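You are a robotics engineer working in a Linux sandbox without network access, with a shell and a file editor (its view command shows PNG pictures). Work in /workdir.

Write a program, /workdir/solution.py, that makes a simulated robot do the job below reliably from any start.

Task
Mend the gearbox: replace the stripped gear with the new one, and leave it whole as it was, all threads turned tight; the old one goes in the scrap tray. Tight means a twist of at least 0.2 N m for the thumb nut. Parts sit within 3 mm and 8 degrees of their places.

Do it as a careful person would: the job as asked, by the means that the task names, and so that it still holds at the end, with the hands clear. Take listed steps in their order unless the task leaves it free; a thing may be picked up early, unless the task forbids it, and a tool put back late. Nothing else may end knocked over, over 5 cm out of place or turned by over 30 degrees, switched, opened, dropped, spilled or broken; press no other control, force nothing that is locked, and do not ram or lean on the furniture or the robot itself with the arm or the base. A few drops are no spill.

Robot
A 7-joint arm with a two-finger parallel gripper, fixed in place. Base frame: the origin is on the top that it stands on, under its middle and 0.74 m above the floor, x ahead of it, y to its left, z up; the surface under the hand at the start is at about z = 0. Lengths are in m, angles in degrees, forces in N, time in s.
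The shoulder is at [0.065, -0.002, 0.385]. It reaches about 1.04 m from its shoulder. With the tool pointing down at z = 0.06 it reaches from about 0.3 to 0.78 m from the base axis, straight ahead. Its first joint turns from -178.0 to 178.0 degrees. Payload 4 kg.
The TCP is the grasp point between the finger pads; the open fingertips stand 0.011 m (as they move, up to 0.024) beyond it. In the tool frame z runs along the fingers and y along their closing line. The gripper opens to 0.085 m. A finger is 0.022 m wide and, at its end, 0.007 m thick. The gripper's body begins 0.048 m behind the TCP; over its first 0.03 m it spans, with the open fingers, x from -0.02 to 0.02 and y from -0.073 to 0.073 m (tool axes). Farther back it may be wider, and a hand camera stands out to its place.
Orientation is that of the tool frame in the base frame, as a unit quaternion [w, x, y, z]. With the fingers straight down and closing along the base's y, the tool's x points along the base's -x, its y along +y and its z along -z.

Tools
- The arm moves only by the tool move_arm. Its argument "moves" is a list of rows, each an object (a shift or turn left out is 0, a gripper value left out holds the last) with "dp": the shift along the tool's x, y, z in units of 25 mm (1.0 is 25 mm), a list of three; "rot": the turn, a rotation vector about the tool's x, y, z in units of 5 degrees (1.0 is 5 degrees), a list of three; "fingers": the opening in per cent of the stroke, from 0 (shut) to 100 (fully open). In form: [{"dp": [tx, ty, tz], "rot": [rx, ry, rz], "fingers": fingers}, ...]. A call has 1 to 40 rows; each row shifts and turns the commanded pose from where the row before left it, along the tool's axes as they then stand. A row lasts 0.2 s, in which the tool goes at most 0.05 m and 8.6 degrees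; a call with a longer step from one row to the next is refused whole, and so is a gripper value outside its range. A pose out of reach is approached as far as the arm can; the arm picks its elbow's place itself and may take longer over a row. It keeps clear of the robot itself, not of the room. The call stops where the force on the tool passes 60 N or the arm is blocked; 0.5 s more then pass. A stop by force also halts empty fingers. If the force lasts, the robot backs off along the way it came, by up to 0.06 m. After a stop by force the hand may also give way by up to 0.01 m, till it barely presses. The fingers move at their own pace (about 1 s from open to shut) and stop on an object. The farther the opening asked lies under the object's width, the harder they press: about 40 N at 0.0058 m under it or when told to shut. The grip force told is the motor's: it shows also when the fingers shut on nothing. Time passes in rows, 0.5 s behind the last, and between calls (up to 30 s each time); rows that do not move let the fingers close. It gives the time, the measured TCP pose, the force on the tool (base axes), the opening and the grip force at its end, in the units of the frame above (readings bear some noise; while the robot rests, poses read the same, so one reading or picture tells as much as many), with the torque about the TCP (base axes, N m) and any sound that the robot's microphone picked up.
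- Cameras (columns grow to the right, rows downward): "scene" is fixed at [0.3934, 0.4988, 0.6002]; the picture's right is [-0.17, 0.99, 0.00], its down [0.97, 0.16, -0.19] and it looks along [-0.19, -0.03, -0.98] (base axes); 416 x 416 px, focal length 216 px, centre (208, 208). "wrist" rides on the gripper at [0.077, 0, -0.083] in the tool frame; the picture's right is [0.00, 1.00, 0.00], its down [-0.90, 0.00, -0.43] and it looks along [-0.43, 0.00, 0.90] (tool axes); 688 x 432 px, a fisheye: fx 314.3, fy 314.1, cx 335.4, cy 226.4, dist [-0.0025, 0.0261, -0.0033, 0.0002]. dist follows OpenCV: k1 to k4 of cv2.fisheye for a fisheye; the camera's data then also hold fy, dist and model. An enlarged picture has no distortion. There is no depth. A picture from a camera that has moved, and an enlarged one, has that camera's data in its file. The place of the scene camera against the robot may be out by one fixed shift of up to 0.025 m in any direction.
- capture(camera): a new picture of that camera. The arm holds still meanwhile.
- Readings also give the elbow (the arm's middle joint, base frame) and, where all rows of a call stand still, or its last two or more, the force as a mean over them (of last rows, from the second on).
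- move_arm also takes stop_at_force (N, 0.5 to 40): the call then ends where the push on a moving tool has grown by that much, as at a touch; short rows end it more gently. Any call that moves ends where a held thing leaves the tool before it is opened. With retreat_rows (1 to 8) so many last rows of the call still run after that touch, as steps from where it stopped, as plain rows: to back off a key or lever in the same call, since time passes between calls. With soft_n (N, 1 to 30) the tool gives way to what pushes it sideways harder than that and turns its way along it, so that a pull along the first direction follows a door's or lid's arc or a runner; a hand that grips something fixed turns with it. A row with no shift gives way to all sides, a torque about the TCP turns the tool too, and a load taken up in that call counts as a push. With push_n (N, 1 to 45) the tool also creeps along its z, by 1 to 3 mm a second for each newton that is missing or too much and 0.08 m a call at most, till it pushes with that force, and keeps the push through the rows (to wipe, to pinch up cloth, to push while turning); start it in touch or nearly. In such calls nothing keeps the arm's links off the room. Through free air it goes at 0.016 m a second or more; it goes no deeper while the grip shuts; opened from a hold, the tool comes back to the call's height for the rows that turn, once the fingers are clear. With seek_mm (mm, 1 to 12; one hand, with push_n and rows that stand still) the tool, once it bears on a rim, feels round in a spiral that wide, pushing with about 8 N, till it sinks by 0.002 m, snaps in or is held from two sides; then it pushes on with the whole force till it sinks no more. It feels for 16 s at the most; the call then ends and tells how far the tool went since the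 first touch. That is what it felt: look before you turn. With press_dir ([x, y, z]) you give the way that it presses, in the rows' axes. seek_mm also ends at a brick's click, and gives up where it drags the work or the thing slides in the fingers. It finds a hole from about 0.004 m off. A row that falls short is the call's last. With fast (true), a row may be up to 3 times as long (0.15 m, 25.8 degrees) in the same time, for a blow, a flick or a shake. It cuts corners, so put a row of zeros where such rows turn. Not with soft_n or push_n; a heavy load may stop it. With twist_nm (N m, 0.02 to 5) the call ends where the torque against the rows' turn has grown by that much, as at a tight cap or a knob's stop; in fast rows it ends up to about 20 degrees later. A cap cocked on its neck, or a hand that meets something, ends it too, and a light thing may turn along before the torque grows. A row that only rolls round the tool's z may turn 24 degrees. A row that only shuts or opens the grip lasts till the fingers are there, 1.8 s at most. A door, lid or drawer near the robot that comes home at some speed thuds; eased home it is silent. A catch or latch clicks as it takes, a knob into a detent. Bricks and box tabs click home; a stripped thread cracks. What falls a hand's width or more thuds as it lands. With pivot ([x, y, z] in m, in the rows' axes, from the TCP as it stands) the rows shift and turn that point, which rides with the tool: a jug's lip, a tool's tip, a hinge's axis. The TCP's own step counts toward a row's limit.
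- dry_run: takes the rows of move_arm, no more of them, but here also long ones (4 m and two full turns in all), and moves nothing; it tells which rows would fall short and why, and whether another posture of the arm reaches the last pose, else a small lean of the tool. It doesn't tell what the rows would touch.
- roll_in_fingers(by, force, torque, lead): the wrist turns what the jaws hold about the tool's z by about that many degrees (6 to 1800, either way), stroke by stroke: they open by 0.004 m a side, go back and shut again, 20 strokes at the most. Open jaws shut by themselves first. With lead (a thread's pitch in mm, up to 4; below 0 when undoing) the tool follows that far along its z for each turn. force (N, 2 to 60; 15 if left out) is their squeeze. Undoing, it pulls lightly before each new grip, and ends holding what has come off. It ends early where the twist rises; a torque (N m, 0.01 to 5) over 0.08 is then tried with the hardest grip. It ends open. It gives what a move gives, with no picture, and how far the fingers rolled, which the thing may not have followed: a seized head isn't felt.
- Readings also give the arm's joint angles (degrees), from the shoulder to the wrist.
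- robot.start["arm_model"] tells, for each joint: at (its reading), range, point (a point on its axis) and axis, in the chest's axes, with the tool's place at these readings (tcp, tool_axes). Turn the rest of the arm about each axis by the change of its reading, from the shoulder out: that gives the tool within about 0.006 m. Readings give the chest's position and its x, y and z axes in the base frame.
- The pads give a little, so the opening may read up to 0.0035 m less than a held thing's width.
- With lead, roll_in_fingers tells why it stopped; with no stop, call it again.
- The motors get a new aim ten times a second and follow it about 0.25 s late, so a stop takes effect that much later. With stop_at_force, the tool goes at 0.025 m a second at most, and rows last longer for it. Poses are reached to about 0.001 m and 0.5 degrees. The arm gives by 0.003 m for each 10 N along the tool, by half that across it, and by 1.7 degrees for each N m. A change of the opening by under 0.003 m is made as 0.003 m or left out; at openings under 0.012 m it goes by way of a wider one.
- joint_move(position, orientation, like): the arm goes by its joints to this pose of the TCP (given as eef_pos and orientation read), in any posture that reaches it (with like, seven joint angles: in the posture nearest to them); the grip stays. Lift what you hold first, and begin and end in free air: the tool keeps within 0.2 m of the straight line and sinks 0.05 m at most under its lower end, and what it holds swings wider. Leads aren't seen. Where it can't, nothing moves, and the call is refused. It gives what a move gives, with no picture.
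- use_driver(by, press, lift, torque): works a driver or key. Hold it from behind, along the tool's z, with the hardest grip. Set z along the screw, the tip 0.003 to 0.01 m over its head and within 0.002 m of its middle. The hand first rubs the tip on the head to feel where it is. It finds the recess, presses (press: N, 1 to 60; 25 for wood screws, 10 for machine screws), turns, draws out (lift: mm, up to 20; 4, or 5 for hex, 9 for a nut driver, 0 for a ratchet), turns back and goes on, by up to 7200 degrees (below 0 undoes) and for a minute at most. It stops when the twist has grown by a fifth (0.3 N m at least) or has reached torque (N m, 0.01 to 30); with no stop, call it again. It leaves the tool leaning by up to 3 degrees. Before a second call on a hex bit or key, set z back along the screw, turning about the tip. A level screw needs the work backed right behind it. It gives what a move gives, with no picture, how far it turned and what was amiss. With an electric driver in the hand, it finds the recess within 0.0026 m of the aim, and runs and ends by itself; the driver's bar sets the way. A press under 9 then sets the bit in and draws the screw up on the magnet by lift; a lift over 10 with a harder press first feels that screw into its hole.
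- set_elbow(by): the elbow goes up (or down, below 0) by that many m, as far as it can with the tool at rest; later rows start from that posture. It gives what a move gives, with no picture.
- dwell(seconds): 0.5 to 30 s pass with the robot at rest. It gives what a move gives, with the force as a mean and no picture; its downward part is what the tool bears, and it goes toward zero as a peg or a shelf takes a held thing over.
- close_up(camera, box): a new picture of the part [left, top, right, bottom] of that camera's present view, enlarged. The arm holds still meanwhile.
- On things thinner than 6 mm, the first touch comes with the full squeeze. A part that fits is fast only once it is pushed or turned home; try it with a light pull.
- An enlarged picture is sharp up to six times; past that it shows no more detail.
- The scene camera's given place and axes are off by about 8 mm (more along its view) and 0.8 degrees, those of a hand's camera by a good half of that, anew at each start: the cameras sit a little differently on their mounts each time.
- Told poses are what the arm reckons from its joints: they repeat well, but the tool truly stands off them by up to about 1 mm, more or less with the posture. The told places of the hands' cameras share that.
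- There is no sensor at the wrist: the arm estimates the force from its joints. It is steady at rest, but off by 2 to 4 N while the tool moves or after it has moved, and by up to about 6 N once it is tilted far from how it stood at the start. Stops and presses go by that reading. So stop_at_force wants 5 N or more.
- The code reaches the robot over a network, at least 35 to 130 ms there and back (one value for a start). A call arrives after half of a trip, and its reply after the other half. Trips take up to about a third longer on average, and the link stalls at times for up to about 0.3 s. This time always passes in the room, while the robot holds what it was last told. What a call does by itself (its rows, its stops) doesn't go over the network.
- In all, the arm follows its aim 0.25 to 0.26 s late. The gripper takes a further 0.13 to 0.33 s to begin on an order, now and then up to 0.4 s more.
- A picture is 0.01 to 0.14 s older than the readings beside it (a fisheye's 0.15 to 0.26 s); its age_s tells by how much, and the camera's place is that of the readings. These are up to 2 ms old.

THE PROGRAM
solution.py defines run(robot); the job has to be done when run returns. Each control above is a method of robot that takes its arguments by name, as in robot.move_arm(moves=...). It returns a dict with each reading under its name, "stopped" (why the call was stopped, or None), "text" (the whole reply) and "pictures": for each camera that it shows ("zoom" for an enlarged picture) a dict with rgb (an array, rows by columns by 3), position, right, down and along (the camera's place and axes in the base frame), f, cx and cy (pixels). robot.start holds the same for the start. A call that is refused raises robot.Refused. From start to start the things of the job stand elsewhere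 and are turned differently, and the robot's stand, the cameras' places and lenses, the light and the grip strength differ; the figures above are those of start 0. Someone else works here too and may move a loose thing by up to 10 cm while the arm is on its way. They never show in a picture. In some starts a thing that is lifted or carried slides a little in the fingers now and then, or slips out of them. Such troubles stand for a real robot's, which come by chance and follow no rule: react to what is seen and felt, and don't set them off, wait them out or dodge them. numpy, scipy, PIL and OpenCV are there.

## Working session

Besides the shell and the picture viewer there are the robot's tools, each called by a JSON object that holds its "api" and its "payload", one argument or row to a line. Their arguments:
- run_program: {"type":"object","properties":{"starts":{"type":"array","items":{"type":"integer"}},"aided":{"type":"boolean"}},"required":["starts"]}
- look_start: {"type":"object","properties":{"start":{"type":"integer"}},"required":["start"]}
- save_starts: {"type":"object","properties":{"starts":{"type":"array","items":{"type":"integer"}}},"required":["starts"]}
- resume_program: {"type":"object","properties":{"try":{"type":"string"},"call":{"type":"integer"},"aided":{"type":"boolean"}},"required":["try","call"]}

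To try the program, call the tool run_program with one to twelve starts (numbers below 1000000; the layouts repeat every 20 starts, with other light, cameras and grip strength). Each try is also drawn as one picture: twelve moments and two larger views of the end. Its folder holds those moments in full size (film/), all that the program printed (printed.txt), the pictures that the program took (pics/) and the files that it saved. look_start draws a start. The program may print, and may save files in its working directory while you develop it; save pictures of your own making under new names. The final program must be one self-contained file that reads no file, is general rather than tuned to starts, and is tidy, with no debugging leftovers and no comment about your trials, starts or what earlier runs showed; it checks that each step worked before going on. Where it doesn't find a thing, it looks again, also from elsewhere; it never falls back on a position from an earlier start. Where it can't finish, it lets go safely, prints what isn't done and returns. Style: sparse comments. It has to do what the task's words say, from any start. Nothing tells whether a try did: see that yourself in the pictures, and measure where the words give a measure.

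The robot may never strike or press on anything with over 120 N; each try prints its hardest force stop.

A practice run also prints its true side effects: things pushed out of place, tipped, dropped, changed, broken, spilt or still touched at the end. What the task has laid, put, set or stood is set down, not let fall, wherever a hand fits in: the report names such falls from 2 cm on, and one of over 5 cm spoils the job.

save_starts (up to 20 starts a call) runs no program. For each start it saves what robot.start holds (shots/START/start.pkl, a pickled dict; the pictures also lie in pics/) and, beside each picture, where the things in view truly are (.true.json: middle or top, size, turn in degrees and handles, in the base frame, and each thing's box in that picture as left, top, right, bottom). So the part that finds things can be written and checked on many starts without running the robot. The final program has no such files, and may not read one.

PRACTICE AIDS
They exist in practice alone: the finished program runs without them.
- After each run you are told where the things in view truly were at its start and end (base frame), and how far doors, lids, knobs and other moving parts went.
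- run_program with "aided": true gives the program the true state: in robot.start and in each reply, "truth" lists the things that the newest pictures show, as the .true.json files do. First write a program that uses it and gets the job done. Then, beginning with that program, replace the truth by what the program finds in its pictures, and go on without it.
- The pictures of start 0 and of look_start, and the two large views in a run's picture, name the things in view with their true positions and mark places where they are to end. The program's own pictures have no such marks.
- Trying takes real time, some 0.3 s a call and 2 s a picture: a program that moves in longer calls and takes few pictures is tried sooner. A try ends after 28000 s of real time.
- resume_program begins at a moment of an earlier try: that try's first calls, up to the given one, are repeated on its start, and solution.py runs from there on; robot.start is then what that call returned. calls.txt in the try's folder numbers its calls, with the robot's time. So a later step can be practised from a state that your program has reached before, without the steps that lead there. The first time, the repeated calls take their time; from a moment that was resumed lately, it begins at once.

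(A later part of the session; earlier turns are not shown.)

```bash
cd /workdir && ls dev runs && cat dev/mk.sh && cat dev/p0_head.py dev/p1_shapes.py
```

```text
dev:
base.py
e1.py
e2.py
e3.py
e4.py
e5.py
e6.py
e7.py
e8.py
fix.pkl
h.py
l.sh
m.py
mk.sh
p0_head.py
p1_shapes.py
p2_vision.py
p3_arm.py
p4_bench.py
p5_job.py
t1.py
t10.py
t11.py
t12.py
t13.py
t2.py
t3.py
t4.py
t5.py
t6.py
t7.py
t8.py
t9.py
tl.py
x1.py
x2.py

runs:
002_start3
003_start3
004_start3
005_start1
005_start2
005_start3
006_start3
007_start1
007_start2
007_start3
008_start1
008_start2
009_start0
009_start10
009_start12
009_start13
009_start15
009_start16
009_start4
009_start6
009_start7
009_start9
010_start0
010_start13
010_start15
010_start18
010_start3
010_start7
011_start0
011_start13
011_start15
011_start18
011_start3
011_start7
012_start1
012_start14
012_start8
013_start0
013_start12
013_start13
013_start15
013_start16
013_start3
013_start4
013_start6
013_start7
013_start8
#!/bin/bash
# mk.sh [extra files]: build solution.py from the parts
cd /workdir/dev; cat p0_head.py p1_shapes.py p2_vision.py p3_arm.py p4_bench.py p5_job.py "$@" > ../solution.py; python3 -m py_compile ../solution.py && wc -l ../solution.py
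"""Replaces the stripped gear of the gearbox. Lengths are in mm, angles in degrees."""
from contextlib import suppress
from dataclasses import dataclass, replace

import cv2
import numpy as np
from scipy import ndimage
from scipy.optimize import least_squares
from scipy.spatial.transform import Rotation

UP = np.array([0.0, 0.0, 1.0])
FLAT = np.array([1.0, 1.0, 0.0])
SIDE = np.array([0.0, 1.0, 0.0])
norm = np.linalg.norm


class Trouble(Exception):
    """A step did not work."""


class Dropped(Trouble):
    """The part is not in the fingers."""


class Stuck(Trouble):
    """The part does not follow the fingers."""


def wrap(angle):
    return (angle + 180.0) % 360.0 - 180.0


def turn(axis, angle=1.0):
    return Rotation.from_rotvec(np.radians(angle) * np.asarray(axis, float)).as_matrix()


def rotvec(R):
    return np.degrees(Rotation.from_matrix(R).as_rotvec())


def heading(v):
    return np.degrees(np.arctan2(v[1], v[0]))


def toward(yaw):
    return turn(UP, yaw)[:, 0]


def tilt_of(R):
    return np.degrees(np.arccos(np.clip(R[2, 2], -1, 1)))


def trued(R, axis, within_angle):
    """R, turned to have its z along the axis if it nearly has."""
    off = np.degrees(np.cross(R[:, 2], axis))
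    return turn(off) @ R if R[:, 2] @ axis > np.cos(np.radians(within_angle)) else R


def hand(yaw, lean=0.0):
    """Tool axes with the camera toward yaw and the fingers leaning that way from straight down."""
    return turn(UP, yaw) @ np.diag([1.0, -1.0, -1.0]) @ turn(SIDE, lean)


@dataclass
class Pose:
    p: np.ndarray
    R: np.ndarray

    def __call__(self, points):
        return np.asarray(points, float) @ self.R.T + self.p

    def local(self, points):
        return (np.asarray(points, float) - self.p) @ self.R

    def __matmul__(self, other):
        return Pose(self(other.p), self.R @ other.R)

    def inverse(self):
        return Pose(-self.p @ self.R, self.R.T)

    def shifted(self, by):
        return Pose(self.p + by, self.R)


def standing(p, yaw=0.0):
    return Pose(np.asarray(p, float), turn(UP, yaw))


# ---------------------------------------------------------------- shapes

@dataclass
class Round:
    r: float
    z0: float
    z1: float
    teeth: float = 0.0
    x: float = 0.0
    hollow: bool = False

    def inside(self, P, margin=0.0):
        near = (P[..., 0] - self.x) ** 2 + P[..., 1] ** 2 < (self.r - self.teeth / 2 + margin) ** 2
        return near & (P[..., 2] > self.z0 - margin) & (P[..., 2] < self.z1 + margin)

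    def edges(self, eye, pitch):
        for z in (self.z0, self.z1):
            for r in {self.r, self.r - self.teeth} if z == self.z1 else {self.r}:
                a = np.linspace(0, 2 * np.pi, max(12, int(6.3 * r / pitch)), endpoint=False)
                c, s = np.cos(a), np.sin(a)
                yield np.c_[self.x + r * c, r * s, z + 0 * a], np.c_[-s, c, 0 * a], 3.1 if self.teeth else 1.0
        d = np.hypot(eye[0] - self.x, eye[1])
        if not self.hollow and d > 1.5 * self.r:
            for side in (-1, 1):
                a = np.arctan2(eye[1], eye[0] - self.x) + side * np.arccos(self.r / d)
                foot = np.array([self.x + self.r * np.cos(a), self.r * np.sin(a), self.z0])
                yield line(foot, foot + UP * (self.z1 - self.z0), pitch)

    def skin(self):
        a = np.linspace(0, 2 * np.pi, 24, endpoint=False)
        return np.vstack([np.c_[self.x + self.r * np.cos(a), self.r * np.sin(a), z + 0 * a]
                          for z in (self.z0, self.z1)])


@dataclass
class Block:
    lo: tuple
    hi: tuple
    hollow: bool = False

    def inside(self, P, margin=0.0):
        return ((P > np.subtract(self.lo, margin)) & (P < np.add(self.hi, margin))).all(-1)

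    def edges(self, eye, pitch):
        corners = self.skin()
        for i in range(8):
            for bit in (1, 2, 4):
                if not i & bit:
                    yield line(corners[i], corners[i | bit], 2 * pitch)

    def skin(self):
        return np.array([[(self.hi if i >> k & 1 else self.lo)[k] for k in range(3)] for i in range(8)], float)


def line(a, b, pitch):
    n = int(norm(b - a) / pitch)
    s = (np.arange(n)[:, None] + 0.5) / max(n, 1)
    return a + s * (b - a), np.tile((b - a) / norm(b - a), (n, 1)), 1.0


def within(solids, P, margin=0.0):
    hit = np.zeros(P.shape[:-1], bool)
    for solid in solids:
        if not solid.hollow:
            hit |= solid.inside(P, margin)
    return hit


def hidden(solids, P, eye, steps, margin):
    ray = eye - P
    ray /= norm(ray, axis=1, keepdims=True)
    return within(solids, P[:, None] + steps[:, None] * ray[:, None], margin).any(1)


def fingertip(gap):
    """How far the fingertips stand beyond the TCP at this opening."""
    return np.sqrt(57.0 ** 2 - (gap / 2 - 6.0) ** 2) - 33.0


def finger_blocks(gap):
    h, tip = gap / 2, fingertip(gap)
    spans = [(11, h, h + 7.5, tip - 38, tip), (14, h + 6, h + 17, tip - 38, tip - 10),
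             (20, h + 1, h + 26, tip - 75, tip - 32), (22, 0, 73, -90, -46)]
    return [Block((-x, min(s * y0, s * y1), z0), (x, max(s * y0, s * y1), z1))
            for x, y0, y1, z0, z1 in spans for s in (-1, 1)]


def hand_points(gap):
    """Points on the outside of the fingers, the gripper's body, its camera and the wrist."""
    blocks = finger_blocks(gap) + [Block((-38, -42, -145), (38, 42, -80)), Block((38, -25, -115), (98, 25, -68)),
                                   Block((-44, -44, -350), (44, 44, -145))]
    points = []
    for block in blocks:
        spans = [np.linspace(a, b, int((b - a) / 6) + 2) for a, b in zip(block.lo, block.hi)]
        grid = np.stack(np.meshgrid(*spans), -1).reshape(-1, 3)
        points.append(grid[~block.inside(grid, -0.1)])
    return np.vstack(points)


def bore(height, r=3.27, x=0.0):
    return Round(r, 0, height, x=x, hollow=True)


def lifted(solids, x, z):
    return [replace(s, x=s.x + x, z0=s.z0 + z, z1=s.z1 + z) if isinstance(s, Round)
            else Block(tuple(np.add(s.lo, (x, 0, z))), tuple(np.add(s.hi, (x, 0, z)))) for s in solids]


@dataclass(eq=False)
class Thing:
    name: str
    solids: list
    colour: str
    blot: tuple  # seen from above: half length, half width, radius
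    seat: tuple = (0, 0)  # x and z of its foot in the gearbox
    grip: float = 0.0  # height of the TCP over its foot
    width: float = 0.0
    rests: tuple = (0,)  # tilts at which it can lie
    pose: Pose = None

    def __post_init__(self):
        self.skin = np.vstack([s.skin() for s in self.solids])
        self.middle = (self.skin.min(0) + self.skin.max(0)) / 2
        self.radius = norm(self.skin - self.middle, axis=1).max()
        points = np.random.default_rng(0).uniform(self.skin.min(0), self.skin.max(0), (1500, 3))
        self.body = points[within(self.solids, points)]
        self.round = not self.blot[0]
        self.steady = 30.0  # the tilt from which it still drops back on its foot
        if self.round:
            solid = [s for s in self.solids if not s.hollow]
            centre = np.average([s.z0 + s.z1 for s in solid], weights=[s.r ** 2 * (s.z1 - s.z0) for s in solid]) / 2
            self.steady = np.degrees(np.arctan(solid[0].r / centre)) - 4

    def depth(self, R):
        """How far its lowest point lies under its origin when turned by R."""
        return -(self.skin @ R[2]).min()

    def distance(self, P):
        """How far the points lie from it, seen from above."""
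        half_length, half_width, radius = self.blot
        frame = standing(self.pose(self.middle) * FLAT, heading(self.pose.R[:, 0]))
        return norm(np.maximum(np.abs(frame.local(P * FLAT)) - [half_length, half_width, 0], 0), axis=-1) - radius

    def resting(self, at, R):
        """The pose with its middle over the point, and its lowest point at that height."""
        return Pose(at - (R @ self.middle) * FLAT + UP * self.depth(R), R)


PITCH, STUD_X, STUD_TOP, SHAFT_TOP, THREAD_TOP = 1.0, 86.0, 101.0, 90.0, 95.0
GEAR = [Round(26, 0, 7, 2), Round(13.5, 7, 23, 2), Round(8, 23, 50), bore(50)]
BLACK = [Round(28.5, 0, 7, 2), Round(13.5, 7, 23, 2), Round(8, 23, 41), bore(41)]
BLUE = [Round(28.5, 0, 7, 2), Round(11, 7, 18), bore(18)]
DISC = [Round(26, 0, 2), Round(9, 2, 14), bore(14), Round(20.2, 2, 2, hollow=True)]
NUT = [Round(6.9, 0, 8), Round(13.15, 8, 17), bore(0, 4.3), Round(3.27, 17, 17, hollow=True)]
BRIDGE = [Block((-100, -14, 0), (100, 14, 4)), Block((-50, -14, 4), (50, -11.8, 15)),
          Block((-50, 11.8, 4), (50, 14, 15))] + [bore(4, 3.4, x) for x in (-STUD_X, -40, 0, 40, STUD_X)]
TRAY = [Block((-65, -55, 0), (65, -52, 28)), Block((-65, 52, 0), (65, 55, 28)), Block((-62, -52, 0), (62, 52, 4)),
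        Block((-65, -52, 0), (-62, 52, 28)), Block((62, -52, 0), (65, 52, 28))]
PLATE = Block((-104, -48, 30), (104, 48, 33))
FRAME = [Block((-104, -48, 0), (104, 48, 33)), Block((-125, -12, 0), (125, 12, 6))] + [
    Round(r, 33, top, x=x) for x, r, top in ((-STUD_X, 6, STUD_TOP), (-40, 3, SHAFT_TOP), (0, 3, SHAFT_TOP),
                                             (40, 3, SHAFT_TOP), (STUD_X, 6, STUD_TOP))]
CLOSED = lifted(BRIDGE, 0, 85) + lifted(NUT, STUD_X, 89) + lifted(NUT, -STUD_X, 89) + [PLATE]
```

```bash
cd /workdir && cat dev/p2_vision.py
```

```text
# ---------------------------------------------------------------- pictures

class View:
    """A picture with its camera; fix is the camera's shift and turn against its told place."""

    def __init__(self, picture, fix, tool=None, gap=85.0):
        self.rgb = np.asarray(picture["rgb"])
        self.log = np.log(self.rgb.astype(np.float32) + 25)
        self.f = np.array([picture["f"], picture.get("fy", picture["f"])])
        self.centre = np.array([picture["cx"], picture["cy"]])
        self.dist = picture.get("dist") if picture.get("model") == "fisheye" else None
        axes = Rotation.from_matrix(np.array([picture[k] for k in ("right", "down", "along")]).T).as_matrix()
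        self.told = Pose(1000 * np.asarray(picture["position"]), axes)
        self.tool, self.blocks = tool, finger_blocks(gap)
        self.set_fix(fix)

    def set_fix(self, fix):
        self.camera = self.told @ Pose(np.asarray(fix[:3]), turn(fix[3:]))

    def pixel(self, P):
        c = self.camera.local(P)
        if self.dist is None:
            return c[..., :2] / np.maximum(c[..., 2:], 1.0) * self.f + self.centre - 0.5
        r = norm(c[..., :2], axis=-1, keepdims=True) + 1e-9
        t = np.arctan2(r, c[..., 2:])
        t = t * np.polyval([*self.dist[::-1], 1.0], t * t)
        return c[..., :2] / r * t * self.f + self.centre - 0.5

    def on_level(self, uv, z):
        m = (np.asarray(uv, float) + 0.5 - self.centre) / self.f
        if self.dist is not None:
            t = r = norm(m) + 1e-9
            for _ in range(8):
                t = r / np.polyval([*self.dist[::-1], 1.0], t * t)
            m = m / r * np.tan(min(t, 1.5))
        ray = self.camera.R @ [m[0], m[1], 1.0]
        return self.camera.p + ray * (z - self.camera.p[2]) / min(ray[2], -1e-3)

    def scale(self, P):
        """Pixels per mm at the point P."""
        return norm(self.pixel(P + self.camera.R[:, 0]) - self.pixel(P))

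    def shows(self, P, border=3):
        uv = self.pixel(P)
        seen = ((uv > border) & (uv < np.array(self.rgb.shape[1::-1]) - border)).all(-1)
        if self.dist is not None:
            seen &= norm(uv - self.centre, axis=-1) < 0.47 * self.rgb.shape[1]
        if self.tool is not None:
            eye, Q = self.tool.local(self.camera.p), self.tool.local(P)
            ray = (Q - eye) / norm(Q - eye, axis=-1, keepdims=True)
            far = norm(Q - eye, axis=-1)
            for block in self.blocks:
                with np.errstate(divide="ignore", invalid="ignore"):
                    a, b = (np.subtract(block.lo, 0.4) - eye) / ray, (np.add(block.hi, 0.4) - eye) / ray
                enter, leave = np.minimum(a, b).max(-1), np.maximum(a, b).min(-1)
                seen &= ~((enter < leave) & (enter < far) & (leave > 0))
        return seen

    def sample(self, image, uv):
        uv = uv.astype(np.float32)
        return cv2.remap(image, uv[..., 0], uv[..., 1], cv2.INTER_LINEAR, borderMode=cv2.BORDER_REPLICATE)


def outline(view, solids, pose, pitch):
    """The edge points of the solids that this view shows: points, tangents and lengths to average over."""
    eye = pose.local(view.camera.p)
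    pieces = [piece for solid in solids for piece in solid.edges(eye, pitch)]
    P, T = np.vstack([p for p, _, _ in pieces]), np.vstack([t for _, t, _ in pieces])
    span = np.concatenate([np.full(len(p), s) for p, _, s in pieces])
    keep = view.shows(pose(P))
    P, T, span = P[keep], T[keep], span[keep]
    keep = np.flatnonzero(~hidden(solids, P, eye, np.r_[0.4:6:0.5, 6:70:1.2], -0.05))
    cells = np.round(view.pixel(pose(P[keep])) / (pitch * view.scale(pose.p))) @ [1, 1j]
    keep = keep[np.unique(cells, return_index=True)[1]]
    return P[keep], T[keep], span[keep]


def in_picture(view, pose, P, T):
    uv = view.pixel(pose(P))
    along = (view.pixel(pose(P + 0.1 * T)) - uv) * 10
    across = along[:, ::-1] * [-1, 1] / (norm(along, axis=1, keepdims=True) + 1e-9)
    return uv, along, across


def saturate(contrast):
    return contrast ** 2 / (contrast ** 2 + 0.12 ** 2)


class Sweep:
    """Slides outlines over a picture, by up to reach, to where they meet the most edges."""

    def __init__(self, view, point, reach, grain):
        self.view, self.pitch = view, 2.5 * grain
        scale = view.scale(point)
        self.k = min(1.0, 1 / (0.7 * grain * scale))
        self.n = int(reach * scale * self.k) + 1
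        small = cv2.resize(view.log, None, fx=self.k, fy=self.k, interpolation=cv2.INTER_AREA)
        small = cv2.GaussianBlur(small, (0, 0), 1.2)
        gx, gy = (cv2.Sobel(small, cv2.CV_32F, *d) * 0.45 for d in ((1, 0), (0, 1)))
        slopes = [norm(gx * np.cos(a) + gy * np.sin(a), axis=2) for a in np.arange(12) * np.pi / 12]
        self.maps = [np.pad(saturate(s) * s ** 2 / (s ** 2 + slopes[i - 6] ** 2 + 1e-6), self.n + 1)
                     for i, s in enumerate(slopes)]

    def __call__(self, thing, pose):
        view, size = self.view, 2 * self.n + 1
        P, T, _ = outline(view, thing.solids, pose, self.pitch)
        if len(P) < 10:
            return -1e9, pose
        uv, _, across = in_picture(view, pose, P, T)
        bins = np.round(np.arctan2(across[:, 1], across[:, 0]) * 12 / np.pi).astype(int) % 12
        total = np.zeros((size, size), np.float32)
        for (u, v), b in zip(np.round((uv + 0.5) * self.k + 0.5).astype(int), bins):
            total += self.maps[b][v:v + size, u:u + size]
        shift = (np.array(np.unravel_index(total.argmax(), total.shape))[::-1] - self.n) / self.k
        middle = pose(thing.middle)
        moved = view.on_level(view.pixel(middle) + shift, middle[2]) - middle
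        return (total.max() - 0.3 * len(P)) / np.sqrt(len(P)), pose.shifted(moved)


def nearest_edges(view, solids, pose, reach):
    P, T, span = outline(view, solids, pose, 1.2)
    if len(P) < 10:
        return P, np.zeros((len(P), 2)), np.zeros((len(P), 2)), np.zeros(len(P))
    uv, along, across = in_picture(view, pose, P, T)
    scale = view.scale(pose.p)
    step = max(0.6, reach * scale / 6)
    offsets = np.arange(-8, 9) * step
    grid = (uv[:, None, None] + offsets[:, None, None] * across[:, None, None]
            + (np.linspace(-0.42, 0.42, 6) * span[:, None])[:, None, :, None] * along[:, None, None])
    blurred = cv2.GaussianBlur(view.log, (0, 0), max(0.8, step))
    profile = view.sample(blurred, grid.reshape(len(P), -1, 2)).reshape(len(P), 17, 6, 3).mean(2)
    slope = norm(profile[:, 2:] - profile[:, :-2], axis=2) * 1.5
    peak = (slope[:, 1:-1] >= slope[:, :-2]) & (slope[:, 1:-1] >= slope[:, 2:])
    strength = peak * saturate(slope[:, 1:-1]) * np.exp(-(offsets[2:-2] / (reach * scale + 0.5)) ** 2)
    rows, best = np.arange(len(P)), (strength * slope[:, 1:-1] ** 0.3).argmax(1)
    a, b, c = (slope[rows, best + i] for i in range(3))
    found = offsets[best + 2] + step * np.clip(0.5 * (a - c) / np.minimum(a - 2 * b + c, -1e-6), -0.5, 0.5)
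    return P, uv + found[:, None] * across, across / scale, strength[rows, best]


def refine(views, solids, place, sigma, reaches=(1.5, 1.0, 0.7, 0.5, 0.35, 0.35), start=0.0):
    """Fits the parameters of place(x) to the edges. Returns x, the share of the edges that match, and a score."""
    sigma = np.asarray(sigma, float)
    x = np.zeros(len(sigma)) + start
    for reach in reaches:
        pose = place(x)
        matches = [nearest_edges(view, solids, pose, reach) for view in views]
        strength = np.concatenate([m[3] for m in matches])

        def misses(y):
            at = place(y)
            return np.concatenate([((view.pixel(at(P)) - uv) * across).sum(1)
                                   for view, (P, uv, across, _) in zip(views, matches)])

        for _ in range(3):
            miss = misses(x)
            J = np.stack([(misses(x + 0.01 * e) - miss) / 0.01 for e in np.eye(len(x))], 1)
            w = strength / (1 + (miss / (0.4 * reach)) ** 2) / 0.4 ** 2
            x = x - np.linalg.solve(J.T * w @ J + np.diag(sigma ** -2), J.T @ (w * miss) + x / sigma ** 2)
    agree = strength * np.exp(-(misses(x) / 0.3) ** 2)
    return x, agree.sum() / max(len(agree), 30), (agree - 0.15).sum() / np.sqrt(max(len(agree), 30))


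def recognise(view, thing, guesses, reach, grain, sigma):
    """The best pose of the thing near one of the guesses, and the share of its edges that match."""
    sweep = Sweep(view, guesses[0](thing.middle), reach, grain)
    ranked = sorted((sweep(thing, guess) for guess in guesses), key=lambda found: -found[0])
    stances = [round(tilt_of(pose.R) / 30) for _, pose in ranked]
    best = (-np.inf, 0.0, guesses[0])
    for _, pose in (ranked[i] for i, stance in enumerate(stances) if i < 3 or stance not in stances[:i]):
        def place(x, pose=pose):
            R = pose.R @ turn(x[3:])
            return Pose(pose(thing.middle) + x[:3] - R @ thing.middle, R)

        reaches = grain * np.array([2.2, 1.6, 1.2, 0.9, 0.7, 0.5, 0.4, 0.4])
        x, share, score = refine([view], thing.solids, place, sigma, np.maximum(reaches, 0.35))
        best = max(best, (score, share, place(x)), key=lambda found: found[0])
    return best[2], best[1]


CELL = 2.5


def floor_grid(centre, half=550):
    steps = np.arange(-half, half, CELL)
    x, y = np.meshgrid(steps, steps)
    return centre + np.stack([x, y, 0 * x], -1)


def tint(log, colour):
    r, g, b = np.moveaxis(log, -1, 0)
    chroma = log.max(-1) - log.min(-1)
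    shade = {"red": r - 2 * g + b, "yellow": g - b - np.abs(r - g) / 2, "blue": b - r,
             "light": g - np.maximum(chroma - 0.25, 0), "dark": -g - chroma}[colour]
    return np.clip(2 * shade, 0 if colour in ("red", "yellow", "blue") else -0.6, 1)


def blots(view, thing, z):
    """Places at this height where the picture has a patch of the thing's colour and size, with score and yaw."""
    grid = floor_grid(view.camera.p * FLAT + UP * z)
    seen = view.shows(grid)
    log = view.sample(view.log, view.pixel(grid))
    shade = tint(log - np.median(log[seen], 0), thing.colour) * seen
    half_length, half_width, radius = thing.blot
    patch = floor_grid(np.zeros(3), CELL * (int((half_length + half_width + radius + 16) / CELL) + 1))
    yaws = [0] if thing.round else range(0, 180, 5)
    scores = []
    for yaw in yaws:
        out = norm(np.maximum(np.abs(patch @ turn(UP, yaw)) - [half_length, half_width, 0], 0), axis=-1) - radius
        core, rim = out <= 0, (out > 5) & (out < 16)
        scores.append(cv2.filter2D(shade, -1, core / core.sum() - rim / rim.sum()))
    score = np.max(scores, 0)
    peaks = (score == ndimage.maximum_filter(score, 15)) & (score > 0.17) & seen
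    return [(score[i, j], grid[i, j], yaws[np.argmax([s[i, j] for s in scores])]) for i, j in np.argwhere(peaks)]


def off_colour(view, thing, pose):
    """The share of the thing's silhouette that has a colour which the thing can't have."""
    P = pose(thing.body)
    P = P[view.shows(P)]
    if not len(P):
        return 1.0
    r, g, b = view.sample(view.log, view.pixel(P)[None])[0].T
    foreign = {"red": r - g < 0.2, "yellow": g - b < 0.1, "blue": r - b > 0.3}
    return foreign.get(thing.colour, np.ptp([r, g, b], axis=0) > 0.5).mean()


class Chart:
    """The bench from above: where it is bare, and where something large and unknown stands."""

    def __init__(self, box):
        self.box, self.cells = box, floor_grid(np.zeros(3))
        self.bare = np.zeros(self.cells.shape[:2], bool)
        self.known = FRAME[0].inside(self.cells, 25)
        self.free = self.unknown = None

    def add(self, view):
        grid = self.box(self.cells)
        soft = cv2.GaussianBlur(view.log, (0, 0), 0.9)
        slope = np.sqrt(sum(cv2.Sobel(soft, cv2.CV_32F, *d) ** 2 for d in ((1, 0), (0, 1))).mean(2)) / 4
        smooth = view.shows(grid) & (view.sample(slope, view.pixel(grid)) < 0.09)
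        areas, _ = ndimage.label(ndimage.binary_erosion(smooth, iterations=4))
        near = areas[(norm(self.cells, axis=-1) < 170) & (areas > 0)]
        if len(near):
            self.bare |= ndimage.binary_dilation(areas == np.bincount(near).argmax(), iterations=4)
        self.measure()

    def explain(self, thing):
        self.known |= thing.distance(self.box(self.cells)) < 20
        self.measure()

    def measure(self):
        def depth(mask):
            return ndimage.distance_transform_edt(mask) * CELL

        inside = depth(~self.bare & ~self.known)
        self.free = depth(self.bare)
        self.unknown = np.maximum(inside, 48) - depth(inside < 48)  # below 0 outside; small things drop out

    def read(self, field, P):
        cells = (self.box.local(P) - self.cells[0, 0])[..., 1::-1] / CELL
        return ndimage.map_coordinates(field, np.moveaxis(np.atleast_2d(cells), -1, 0), order=1, mode="nearest")
```

```bash
cd /workdir && cat dev/p3_arm.py dev/p4_bench.py
```

```text
# ---------------------------------------------------------------- arm

def yaw_of(tool):
    return heading(tool.R[:, 1]) + 90


def fingers(gap):
    return {"fingers": min(100.0, gap / 0.85)}


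def roll_rows(angle):
    """Rows that roll a downward tool counter-clockwise, seen from above."""
    n = int(abs(angle) / 23.5) + 1
    return [{"rot": [0, 0, -angle / n / 5]}] * n


class Arm:
    def __init__(self, robot):
        self.robot = robot
        self.fix = np.zeros(6)
        self.holding = 0.0
        self.read(robot.start)
        model = robot.start["arm_model"]
        joints = 1000 * (np.array(model["point"] + [model["tcp"]]) + robot.start["chest position"])
        self.shoulder = joints[0] * FLAT + joints[1] * UP
        self.upper, self.fore, self.last = norm(np.diff(joints[1::2], axis=0), axis=1)
        self.lens = View(robot.start["pictures"]["wrist"], self.fix, self.pose)

    def read(self, reply):
        w, x, y, z = reply["orientation"]
        self.pose = self.aim = Pose(1000 * np.array(reply["eef_pos"]), Rotation.from_quat([x, y, z, w]).as_matrix())
        self.gap = 1000 * reply["opening"]
        self.joints = reply["joint angles"]
        self.force = np.array(reply["ft_force"])
        self.stopped = reply["stopped"] or ""
        if self.holding and ("left the tool" in self.stopped or self.gap < self.holding - 4):
            self.holding = 0.0
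            raise Dropped("it slipped out of the fingers")

    def azimuth(self, p):
        return heading(p - self.shoulder)

    def distance(self, p):
        return norm((p - self.shoulder) * FLAT)

    def roll(self):
        return self.joints[6] + wrap(yaw_of(self.pose) - self.azimuth(self.pose.p) - self.joints[6])

    def at_ease(self, tool):
        """Whether the arm, elbow up, takes this pose well away from its limits and from a straight wrist."""
        wrist = tool([0, 0, -self.last]) - self.shoulder
        d = norm(wrist)
        if not 290 < d < self.upper + self.fore - 20:
            return False
        slope = np.arcsin(wrist[2] / d) - np.arccos((d * d + self.fore ** 2 - self.upper ** 2) / (2 * d * self.fore))
        forearm = (toward(heading(wrist)) * np.cos(slope) + UP * np.sin(slope)) @ tool.R
        return 25 < np.degrees(np.arccos(forearm[2])) < 105 and abs(heading(forearm)) < 150

    def send(self, rows, **options):
        for i in range(0, len(rows), 40):
            self.read(self.robot.move_arm(moves=rows[i:i + 40], **options))
            if self.stopped:
                break

    def rows(self, goal, step):
        start = self.aim
        swing = wrap(self.azimuth(goal.p) - self.azimuth(start.p))
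        spin = wrap(yaw_of(goal) - self.azimuth(goal.p)) - self.roll() + swing
        rest = rotvec((turn(UP, spin) @ start.R).T @ goal.R)
        n = int(max(norm(goal.p - start.p) / step, (abs(spin) + norm(rest)) / 8)) + 1
        poses = [Pose(start.p + s * (goal.p - start.p), turn(UP, s * spin) @ start.R @ turn(rest, s))
                 for s in np.linspace(0, 1, n + 1)]
        return [{"dp": (a.local(b.p) / 25).tolist(), "rot": (rotvec(a.R.T @ b.R) / 5).tolist()}
                for a, b in zip(poses, poses[1:])]

    def go(self, goal, step=40, gap=None, rest=0, touch=None):
        """Goes straight to the goal. With touch, ends at that force and tells whether it did."""
        rows = self.rows(goal, step) + [{}] * rest
        if gap is not None:
            rows[0].update(fingers(gap))
        self.send(rows, **({"stop_at_force": touch} if touch else {}))
        if self.stopped and touch:
            return True
        if self.stopped or norm(self.pose.p - goal.p) > 8:
            raise Trouble(f"the arm didn't get there: {self.stopped or 'out of reach'}")
        if norm(self.pose.p - goal.p) < 2:
            self.aim = Pose(goal.p + 0.4 * (self.pose.p - goal.p), goal.R @ turn(rotvec(goal.R.T @ self.pose.R), 0.4))
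        return False

    def rise(self, z, **options):
        return z > self.pose.p[2] + 2 and self.go(self.aim.shifted(UP * (z - self.aim.p[2])), **options)

    def travel(self, goal, height, step=40, gap=None):
        """Goes to the goal by way of this height of the TCP."""
        if norm((goal.p - self.pose.p) * FLAT) > 10 or norm(rotvec(goal.R.T @ self.pose.R)) > 10:
            self.rise(height, step=step)
            if goal.p[2] < height - 2:
                self.go(goal.shifted(UP * (height - goal.p[2])), step, gap)
        self.go(goal, step, gap, rest=2)

    def grip(self, gap):
        aim, self.holding = self.aim, 0.0
        self.send([fingers(gap)])
        if not self.stopped:
            self.aim = aim

    def raise_elbow(self):
        if abs(self.joints[2]) > 15:
            self.read(self.robot.set_elbow(by=0.3))

    def picture(self):
        return View(self.robot.capture(camera="wrist")["pictures"]["wrist"], self.fix, self.pose, self.gap)

    def zoom(self, point, radius):
        self.lens.set_fix(self.fix)
        point = self.lens.tool(self.pose.local(point))
        size = np.array(self.lens.rgb.shape[1::-1])
        half = int(np.clip(self.lens.scale(point) * radius, 45, size.min() // 2))
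        u, v = np.clip(self.lens.pixel(point), half, size - half).astype(int).tolist()
        reply = self.robot.close_up(camera="wrist", box=[u - half, v - half, u + half, v + half])
        return View(reply["pictures"]["zoom"], self.fix, self.pose, self.gap)


# ---------------------------------------------------------------- bench

MATCH = 0.27
SURVEY_HEIGHT = 370.0


class Bench:
    """What is known of the things on the bench, and the looking that keeps it so."""

    def __init__(self, arm):
        self.arm = arm
        self.gearbox = Thing("gearbox", CLOSED, "red", (70, 13, 0))
        self.tray = Thing("scrap tray", TRAY, "red", (62, 52, 0))
        self.old = Thing("stripped gear", GEAR, "yellow", (0, 0, 23), (-40, 34), 59, 16, (0, 113, 180))
        self.new = Thing("new gear", GEAR, "light", (0, 0, 23), (-40, 34), 59, 16, (0, 113, 180))
        self.black = Thing("black gear", BLACK, "dark", (0, 0, 25), (0, 43), 52, 16, (0, 121, 180))
        self.blue = Thing("blue gear", BLUE, "blue", (0, 0, 25), (40, 52), 33.5, 22, (0, 90, 180))
        self.disc = Thing("encoder disc", DISC, "light", (0, 0, 24), (40, 70), 29, 18, (0, 180))
        self.bridge = Thing("bridge", BRIDGE, "red", (98, 13, 0), (0, 85), 27, 28)
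        self.nuts = [Thing("thumb nut", NUT, "yellow", (0, 0, 11), (x, 89), 27.5, 26.8, (0, 57, 90, 180))
                     for x in (-STUD_X, STUD_X)]
        self.fitted = self.nuts + [self.bridge, self.disc, self.blue, self.black, self.old]
        self.things = self.fitted + [self.new, self.tray]
        self.box = self.chart = self.yaw = None
        self.surveyed = False
        self.taken, self.mistaken = [], []

    def seat(self, part):
        return self.box @ standing([part.seat[0], 0, part.seat[1]])

    def others(self, thing):
        return [t for t in self.things if t is not thing and t.pose is not None]

    def first_views(self):
        arm = self.arm
        arm.rise(SURVEY_HEIGHT)
        azimuth = arm.azimuth(arm.pose.p)
        for r, yaw, lean in ((340, 0, 10), (340, 50, 15), (340, -50, 15), (420, 0, 28), (340, 90, 20), (340, -90, 20)):
            yield Pose(arm.shoulder * FLAT + toward(azimuth) * r + UP * SURVEY_HEIGHT, hand(azimuth + yaw, lean))

    def views(self, centre, near=None):
        """Tool poses that overlook the bench round the centre; the first suits the point near best."""
        azimuth, r = self.arm.azimuth(centre), max(self.arm.distance(centre), 420)
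        over = standing(self.arm.shoulder * FLAT + toward(azimuth) * r + UP * SURVEY_HEIGHT, azimuth)
        leans = (22, 0) if near is not None and over.local(near)[0] > 60 else (0, 22)
        return [Pose(over([0, y, 0]), hand(azimuth + yaw, lean)) for y, yaw, lean in
                ((0, 0, leans[0]), (0, 0, leans[1]), (120, -40, 15), (-120, 40, 15), (120, 60, 0), (-120, -60, 0))]

    def overlook(self, pose):
        self.arm.travel(pose, 200, gap=85)
        self.arm.raise_elbow()
        view = self.arm.picture()
        if self.chart:
            self.chart.add(view)
        return view

    def over_box(self, view, point, margin):
        return bool(self.box) and PLATE.inside(self.box.local(view.on_level(view.pixel(point), 33)), margin)

    def guesses(self, thing, view, point, yaw):
        """The poses that the thing may have if it shows at this point of the view."""
        if thing is self.gearbox:
            return [standing(point * FLAT, yaw + turned) for turned in (0, -2.5, 2.5, -5, 5)]
        levels = [0, 33, 60, 88] if self.surveyed and thing is not self.tray and self.over_box(view, point, 25) else [0]
        if thing.round:
            turns = [turn(UP, a) @ turn(SIDE, tilt) for tilt in thing.rests
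                     for a in (range(0, 360, 15) if tilt % 180 else [0])]
        else:
            turns = [turn(UP, yaw + across + turned) for turned in (0, -2.5, 2.5, -5, 5)
                     for across in ((0, 90) if thing is self.tray else (0,))]
        poses = []
        for z in levels:
            for R in turns:
                seen = view.on_level(view.pixel(point), z + min(thing.middle[2], 12))
                poses.append(thing.resting(seen * FLAT + UP * z, R))
        return poses

    def on_bench(self, thing, point):
        return thing in (self.gearbox, self.tray) or self.chart.read(self.chart.unknown, point)[0] < 8

    def spot(self, thing, view, near):
        """Looks for the thing in this view, enlarging the likely places one by one."""
        ruled_out = self.mistaken + [t.pose.p for t in self.others(thing) if t.round]
        found = [(norm((point - near) * FLAT) / 500 - score, point, yaw, self.over_box(view, point, 8))
                 for score, point, yaw in blots(view, thing, 92 if thing is self.gearbox else 10)
                 if self.on_bench(thing, point) and all(norm(p - point) > 18 for p in ruled_out)]
        for _, point, yaw, crowded in sorted(found, key=lambda blot: blot[0] + blot[3])[:6]:
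            if crowded and (thing is self.tray or not self.surveyed):
                break
            close = self.arm.zoom(point, thing.radius + 25)
            rise, tilt = 8 if crowded or not self.box else 2, 6 if thing.round else 1
            pose, share = recognise(close, thing, self.guesses(thing, view, point, yaw), 20, 1.0,
                                    [8, 8, rise, tilt, tilt, 3])
            twin = any(t.solids is thing.solids and norm(t.pose.p - pose.p) < 15 for t in self.others(thing))
            coloured = thing is self.gearbox or off_colour(close, thing, pose) < 0.25
            if share > MATCH + 0.07 * thing.round and coloured and not twin and self.on_bench(thing, pose.p):
                thing.pose = pose
                if thing is self.tray:
                    self.chart.explain(thing)
                return True
        return False

    def search(self, thing, near, views=None):
        thing.pose = None
        for pose in views or self.views(self.box.p, near):
            if self.spot(thing, self.overlook(pose), near):
                return
        self.mistaken.clear()
        raise Trouble(f"the {thing.name} is not to be seen")

    def confirm(self, thing, reach=12, *in_the_way):
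        """Looks closely where the thing should be, from where the hand is, and mends its pose."""
        pose = thing.pose
        close = self.arm.zoom(pose(thing.middle), thing.radius + reach + 3)
        close.blocks += in_the_way
        guesses = [pose] if thing.round else [Pose(pose.p, turn(UP, a) @ pose.R) for a in (0, -2, 2, -4, 4)]
        pose, share = recognise(close, thing, guesses, reach, 0.8, [5, 5, 3, 5, 5, 3])
        seen = share > MATCH and off_colour(close, thing, pose) < 0.3
        thing.pose = Pose(pose.p, trued(pose.R, UP, 4)) if seen else None
        return seen

    def find_gearbox(self):
        arm, gearbox = self.arm, self.gearbox
        self.search(gearbox, arm.pose.p, self.first_views())
        self.search(gearbox, gearbox.pose.p, self.views(gearbox.pose.p))
        centre, azimuth = gearbox.pose.p * FLAT, arm.azimuth(gearbox.pose.p)
        self.yaw = azimuth + wrap(2 * (heading(gearbox.pose.R[:, 0]) - azimuth)) / 2
        views = []
        for yaw, z in ((0, 200), (-100, 190), (100, 190), (0, 170)):
            arm.go(Pose(centre + UP * z, hand(self.yaw + yaw)), rest=2)
            views.insert(0, arm.zoom(centre + UP * 95, 130))
        arm.fix, box = calibrate(views, standing(centre, self.yaw), self.nuts[0])
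        wheel = np.array([[-40 + 21 * np.cos(a), 21 * np.sin(a) * side, 41] for a in np.linspace(1, 2.1, 8)
                          for side in (-1, 1)])
        ends = [box, box @ standing(np.zeros(3), 180)]
        self.box = max(ends, key=lambda end: sum(
            (view.sample(view.log, view.pixel(end(wheel))[None]) @ [1, 0, -1]).sum() for view in views))
        self.chart = Chart(self.box)
        for part in self.fitted:
            part.pose = self.seat(part)

    def survey(self):
        for n, pose in enumerate(self.views(self.box.p)):
            view = self.overlook(pose)
            missing = [t for t in (self.tray, self.new) if t.pose is None and not self.spot(t, view, self.box.p)]
            if n and not missing:
                self.surveyed = True
                return
        raise Trouble(f"the {missing[0].name} is not to be seen")

    def clear(self, tool, gap, part, margin):
        """Whether the hand comes straight down to this pose without meeting anything but the part."""
        P = tool(hand_points(gap))
        behind = P[(self.box.local(P)[:, 1] > 0) & (P[:, 2] < 280)]
        slope = 2.2 * (self.chart.read(self.chart.unknown, behind) + 3 * margin)
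        if P[:, 2].min() < 0.5 or (behind[:, 2] < slope).any():
            return False
        P = np.vstack([P[P[:, 2] < 115] + UP * z for z in (0, 15, 35)])
        bodies = [(FRAME, self.box)] + [(t.solids, t.pose) for t in self.others(part)]
        return not any(within(solids, pose.local(P), margin).any() for solids, pose in bodies)

    def places(self, part, near):
        """Free places for the part on the bench, the handiest first."""
        spots = floor_grid(np.zeros(3), 300)[::4, ::4].reshape(-1, 3)
        spots = self.box(spots[np.abs(spots[:, 1]) < 185])
        row = [0] if part.round else np.linspace(-85, 85, 7)
        P = spots[:, None] + np.outer(row, self.box.R[:, 0])
        need = part.blot[1] + part.blot[2] + 24
        free = (self.chart.read(self.chart.free, P) > need).all(1)
        free &= ~FRAME[0].inside(self.box.local(P), need + 8).any(1)
        for thing in self.others(part):
            free &= (thing.distance(P) > max(need, 40)).all(1)
        for place in self.taken:
            free &= (norm(P - place, axis=-1) > need + 30).all(1)
        r = norm((spots - self.arm.shoulder) * FLAT, axis=1)
        cost = norm((spots - near) * FLAT, axis=1) + 250 * (self.box.local(spots)[:, 1] > 0) + np.maximum(380 - r, 0)
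        free &= (r > 310) & (r < 680)
        return spots[free][np.argsort(cost[free])]


def calibrate(views, box, nut):
    """The camera's true place on the hand and the gearbox's pose, from views all round it."""
    marks = []
    for view in views:
        for x in (-STUD_X, STUD_X):
            guess = box @ standing([x, 0, nut.seat[1]])
            if view.shows(guess(nut.middle)[None], 25)[0]:
                pose, share = recognise(view, nut, [guess], 18, 0.6, [5, 5, 8, 1, 1, 1])
                if share > MATCH:
                    marks.append((view, [x, 0, nut.seat[1] + 17], view.pixel(pose([0, 0, 17]))))
    if len(marks) < len(views) + 1:
        raise Trouble("the gearbox's nuts are not clear to see")

    def place(x):
        slips = np.r_[0, 0, 0, x[9:]].reshape(-1, 3)
        for view, slip in zip(views, slips):
            view.set_fix(x[:6] + np.r_[slip, 0, 0, 0])
        return box @ standing([x[6], x[7], 0], x[8])

    def misses(x):
        pose = place(x)
        miss = [(view.pixel(pose(P)) - uv) / view.scale(pose(P)) for view, P, uv in marks]
        return np.r_[np.ravel(miss) / 0.3, x / sigma]

    sigma = np.r_[5, 5, 6, 0.5, 0.5, 0.5, 20, 20, 10, [0.4] * 3 * (len(views) - 1)]
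    rough = least_squares(misses, np.zeros(len(sigma)), loss="soft_l1").x
    x, share, _ = refine(views, CLOSED, place, sigma, start=rough)
    if share < MATCH:
        raise Trouble("the gearbox doesn't look as it should")
    return x[:6], place(x)
```

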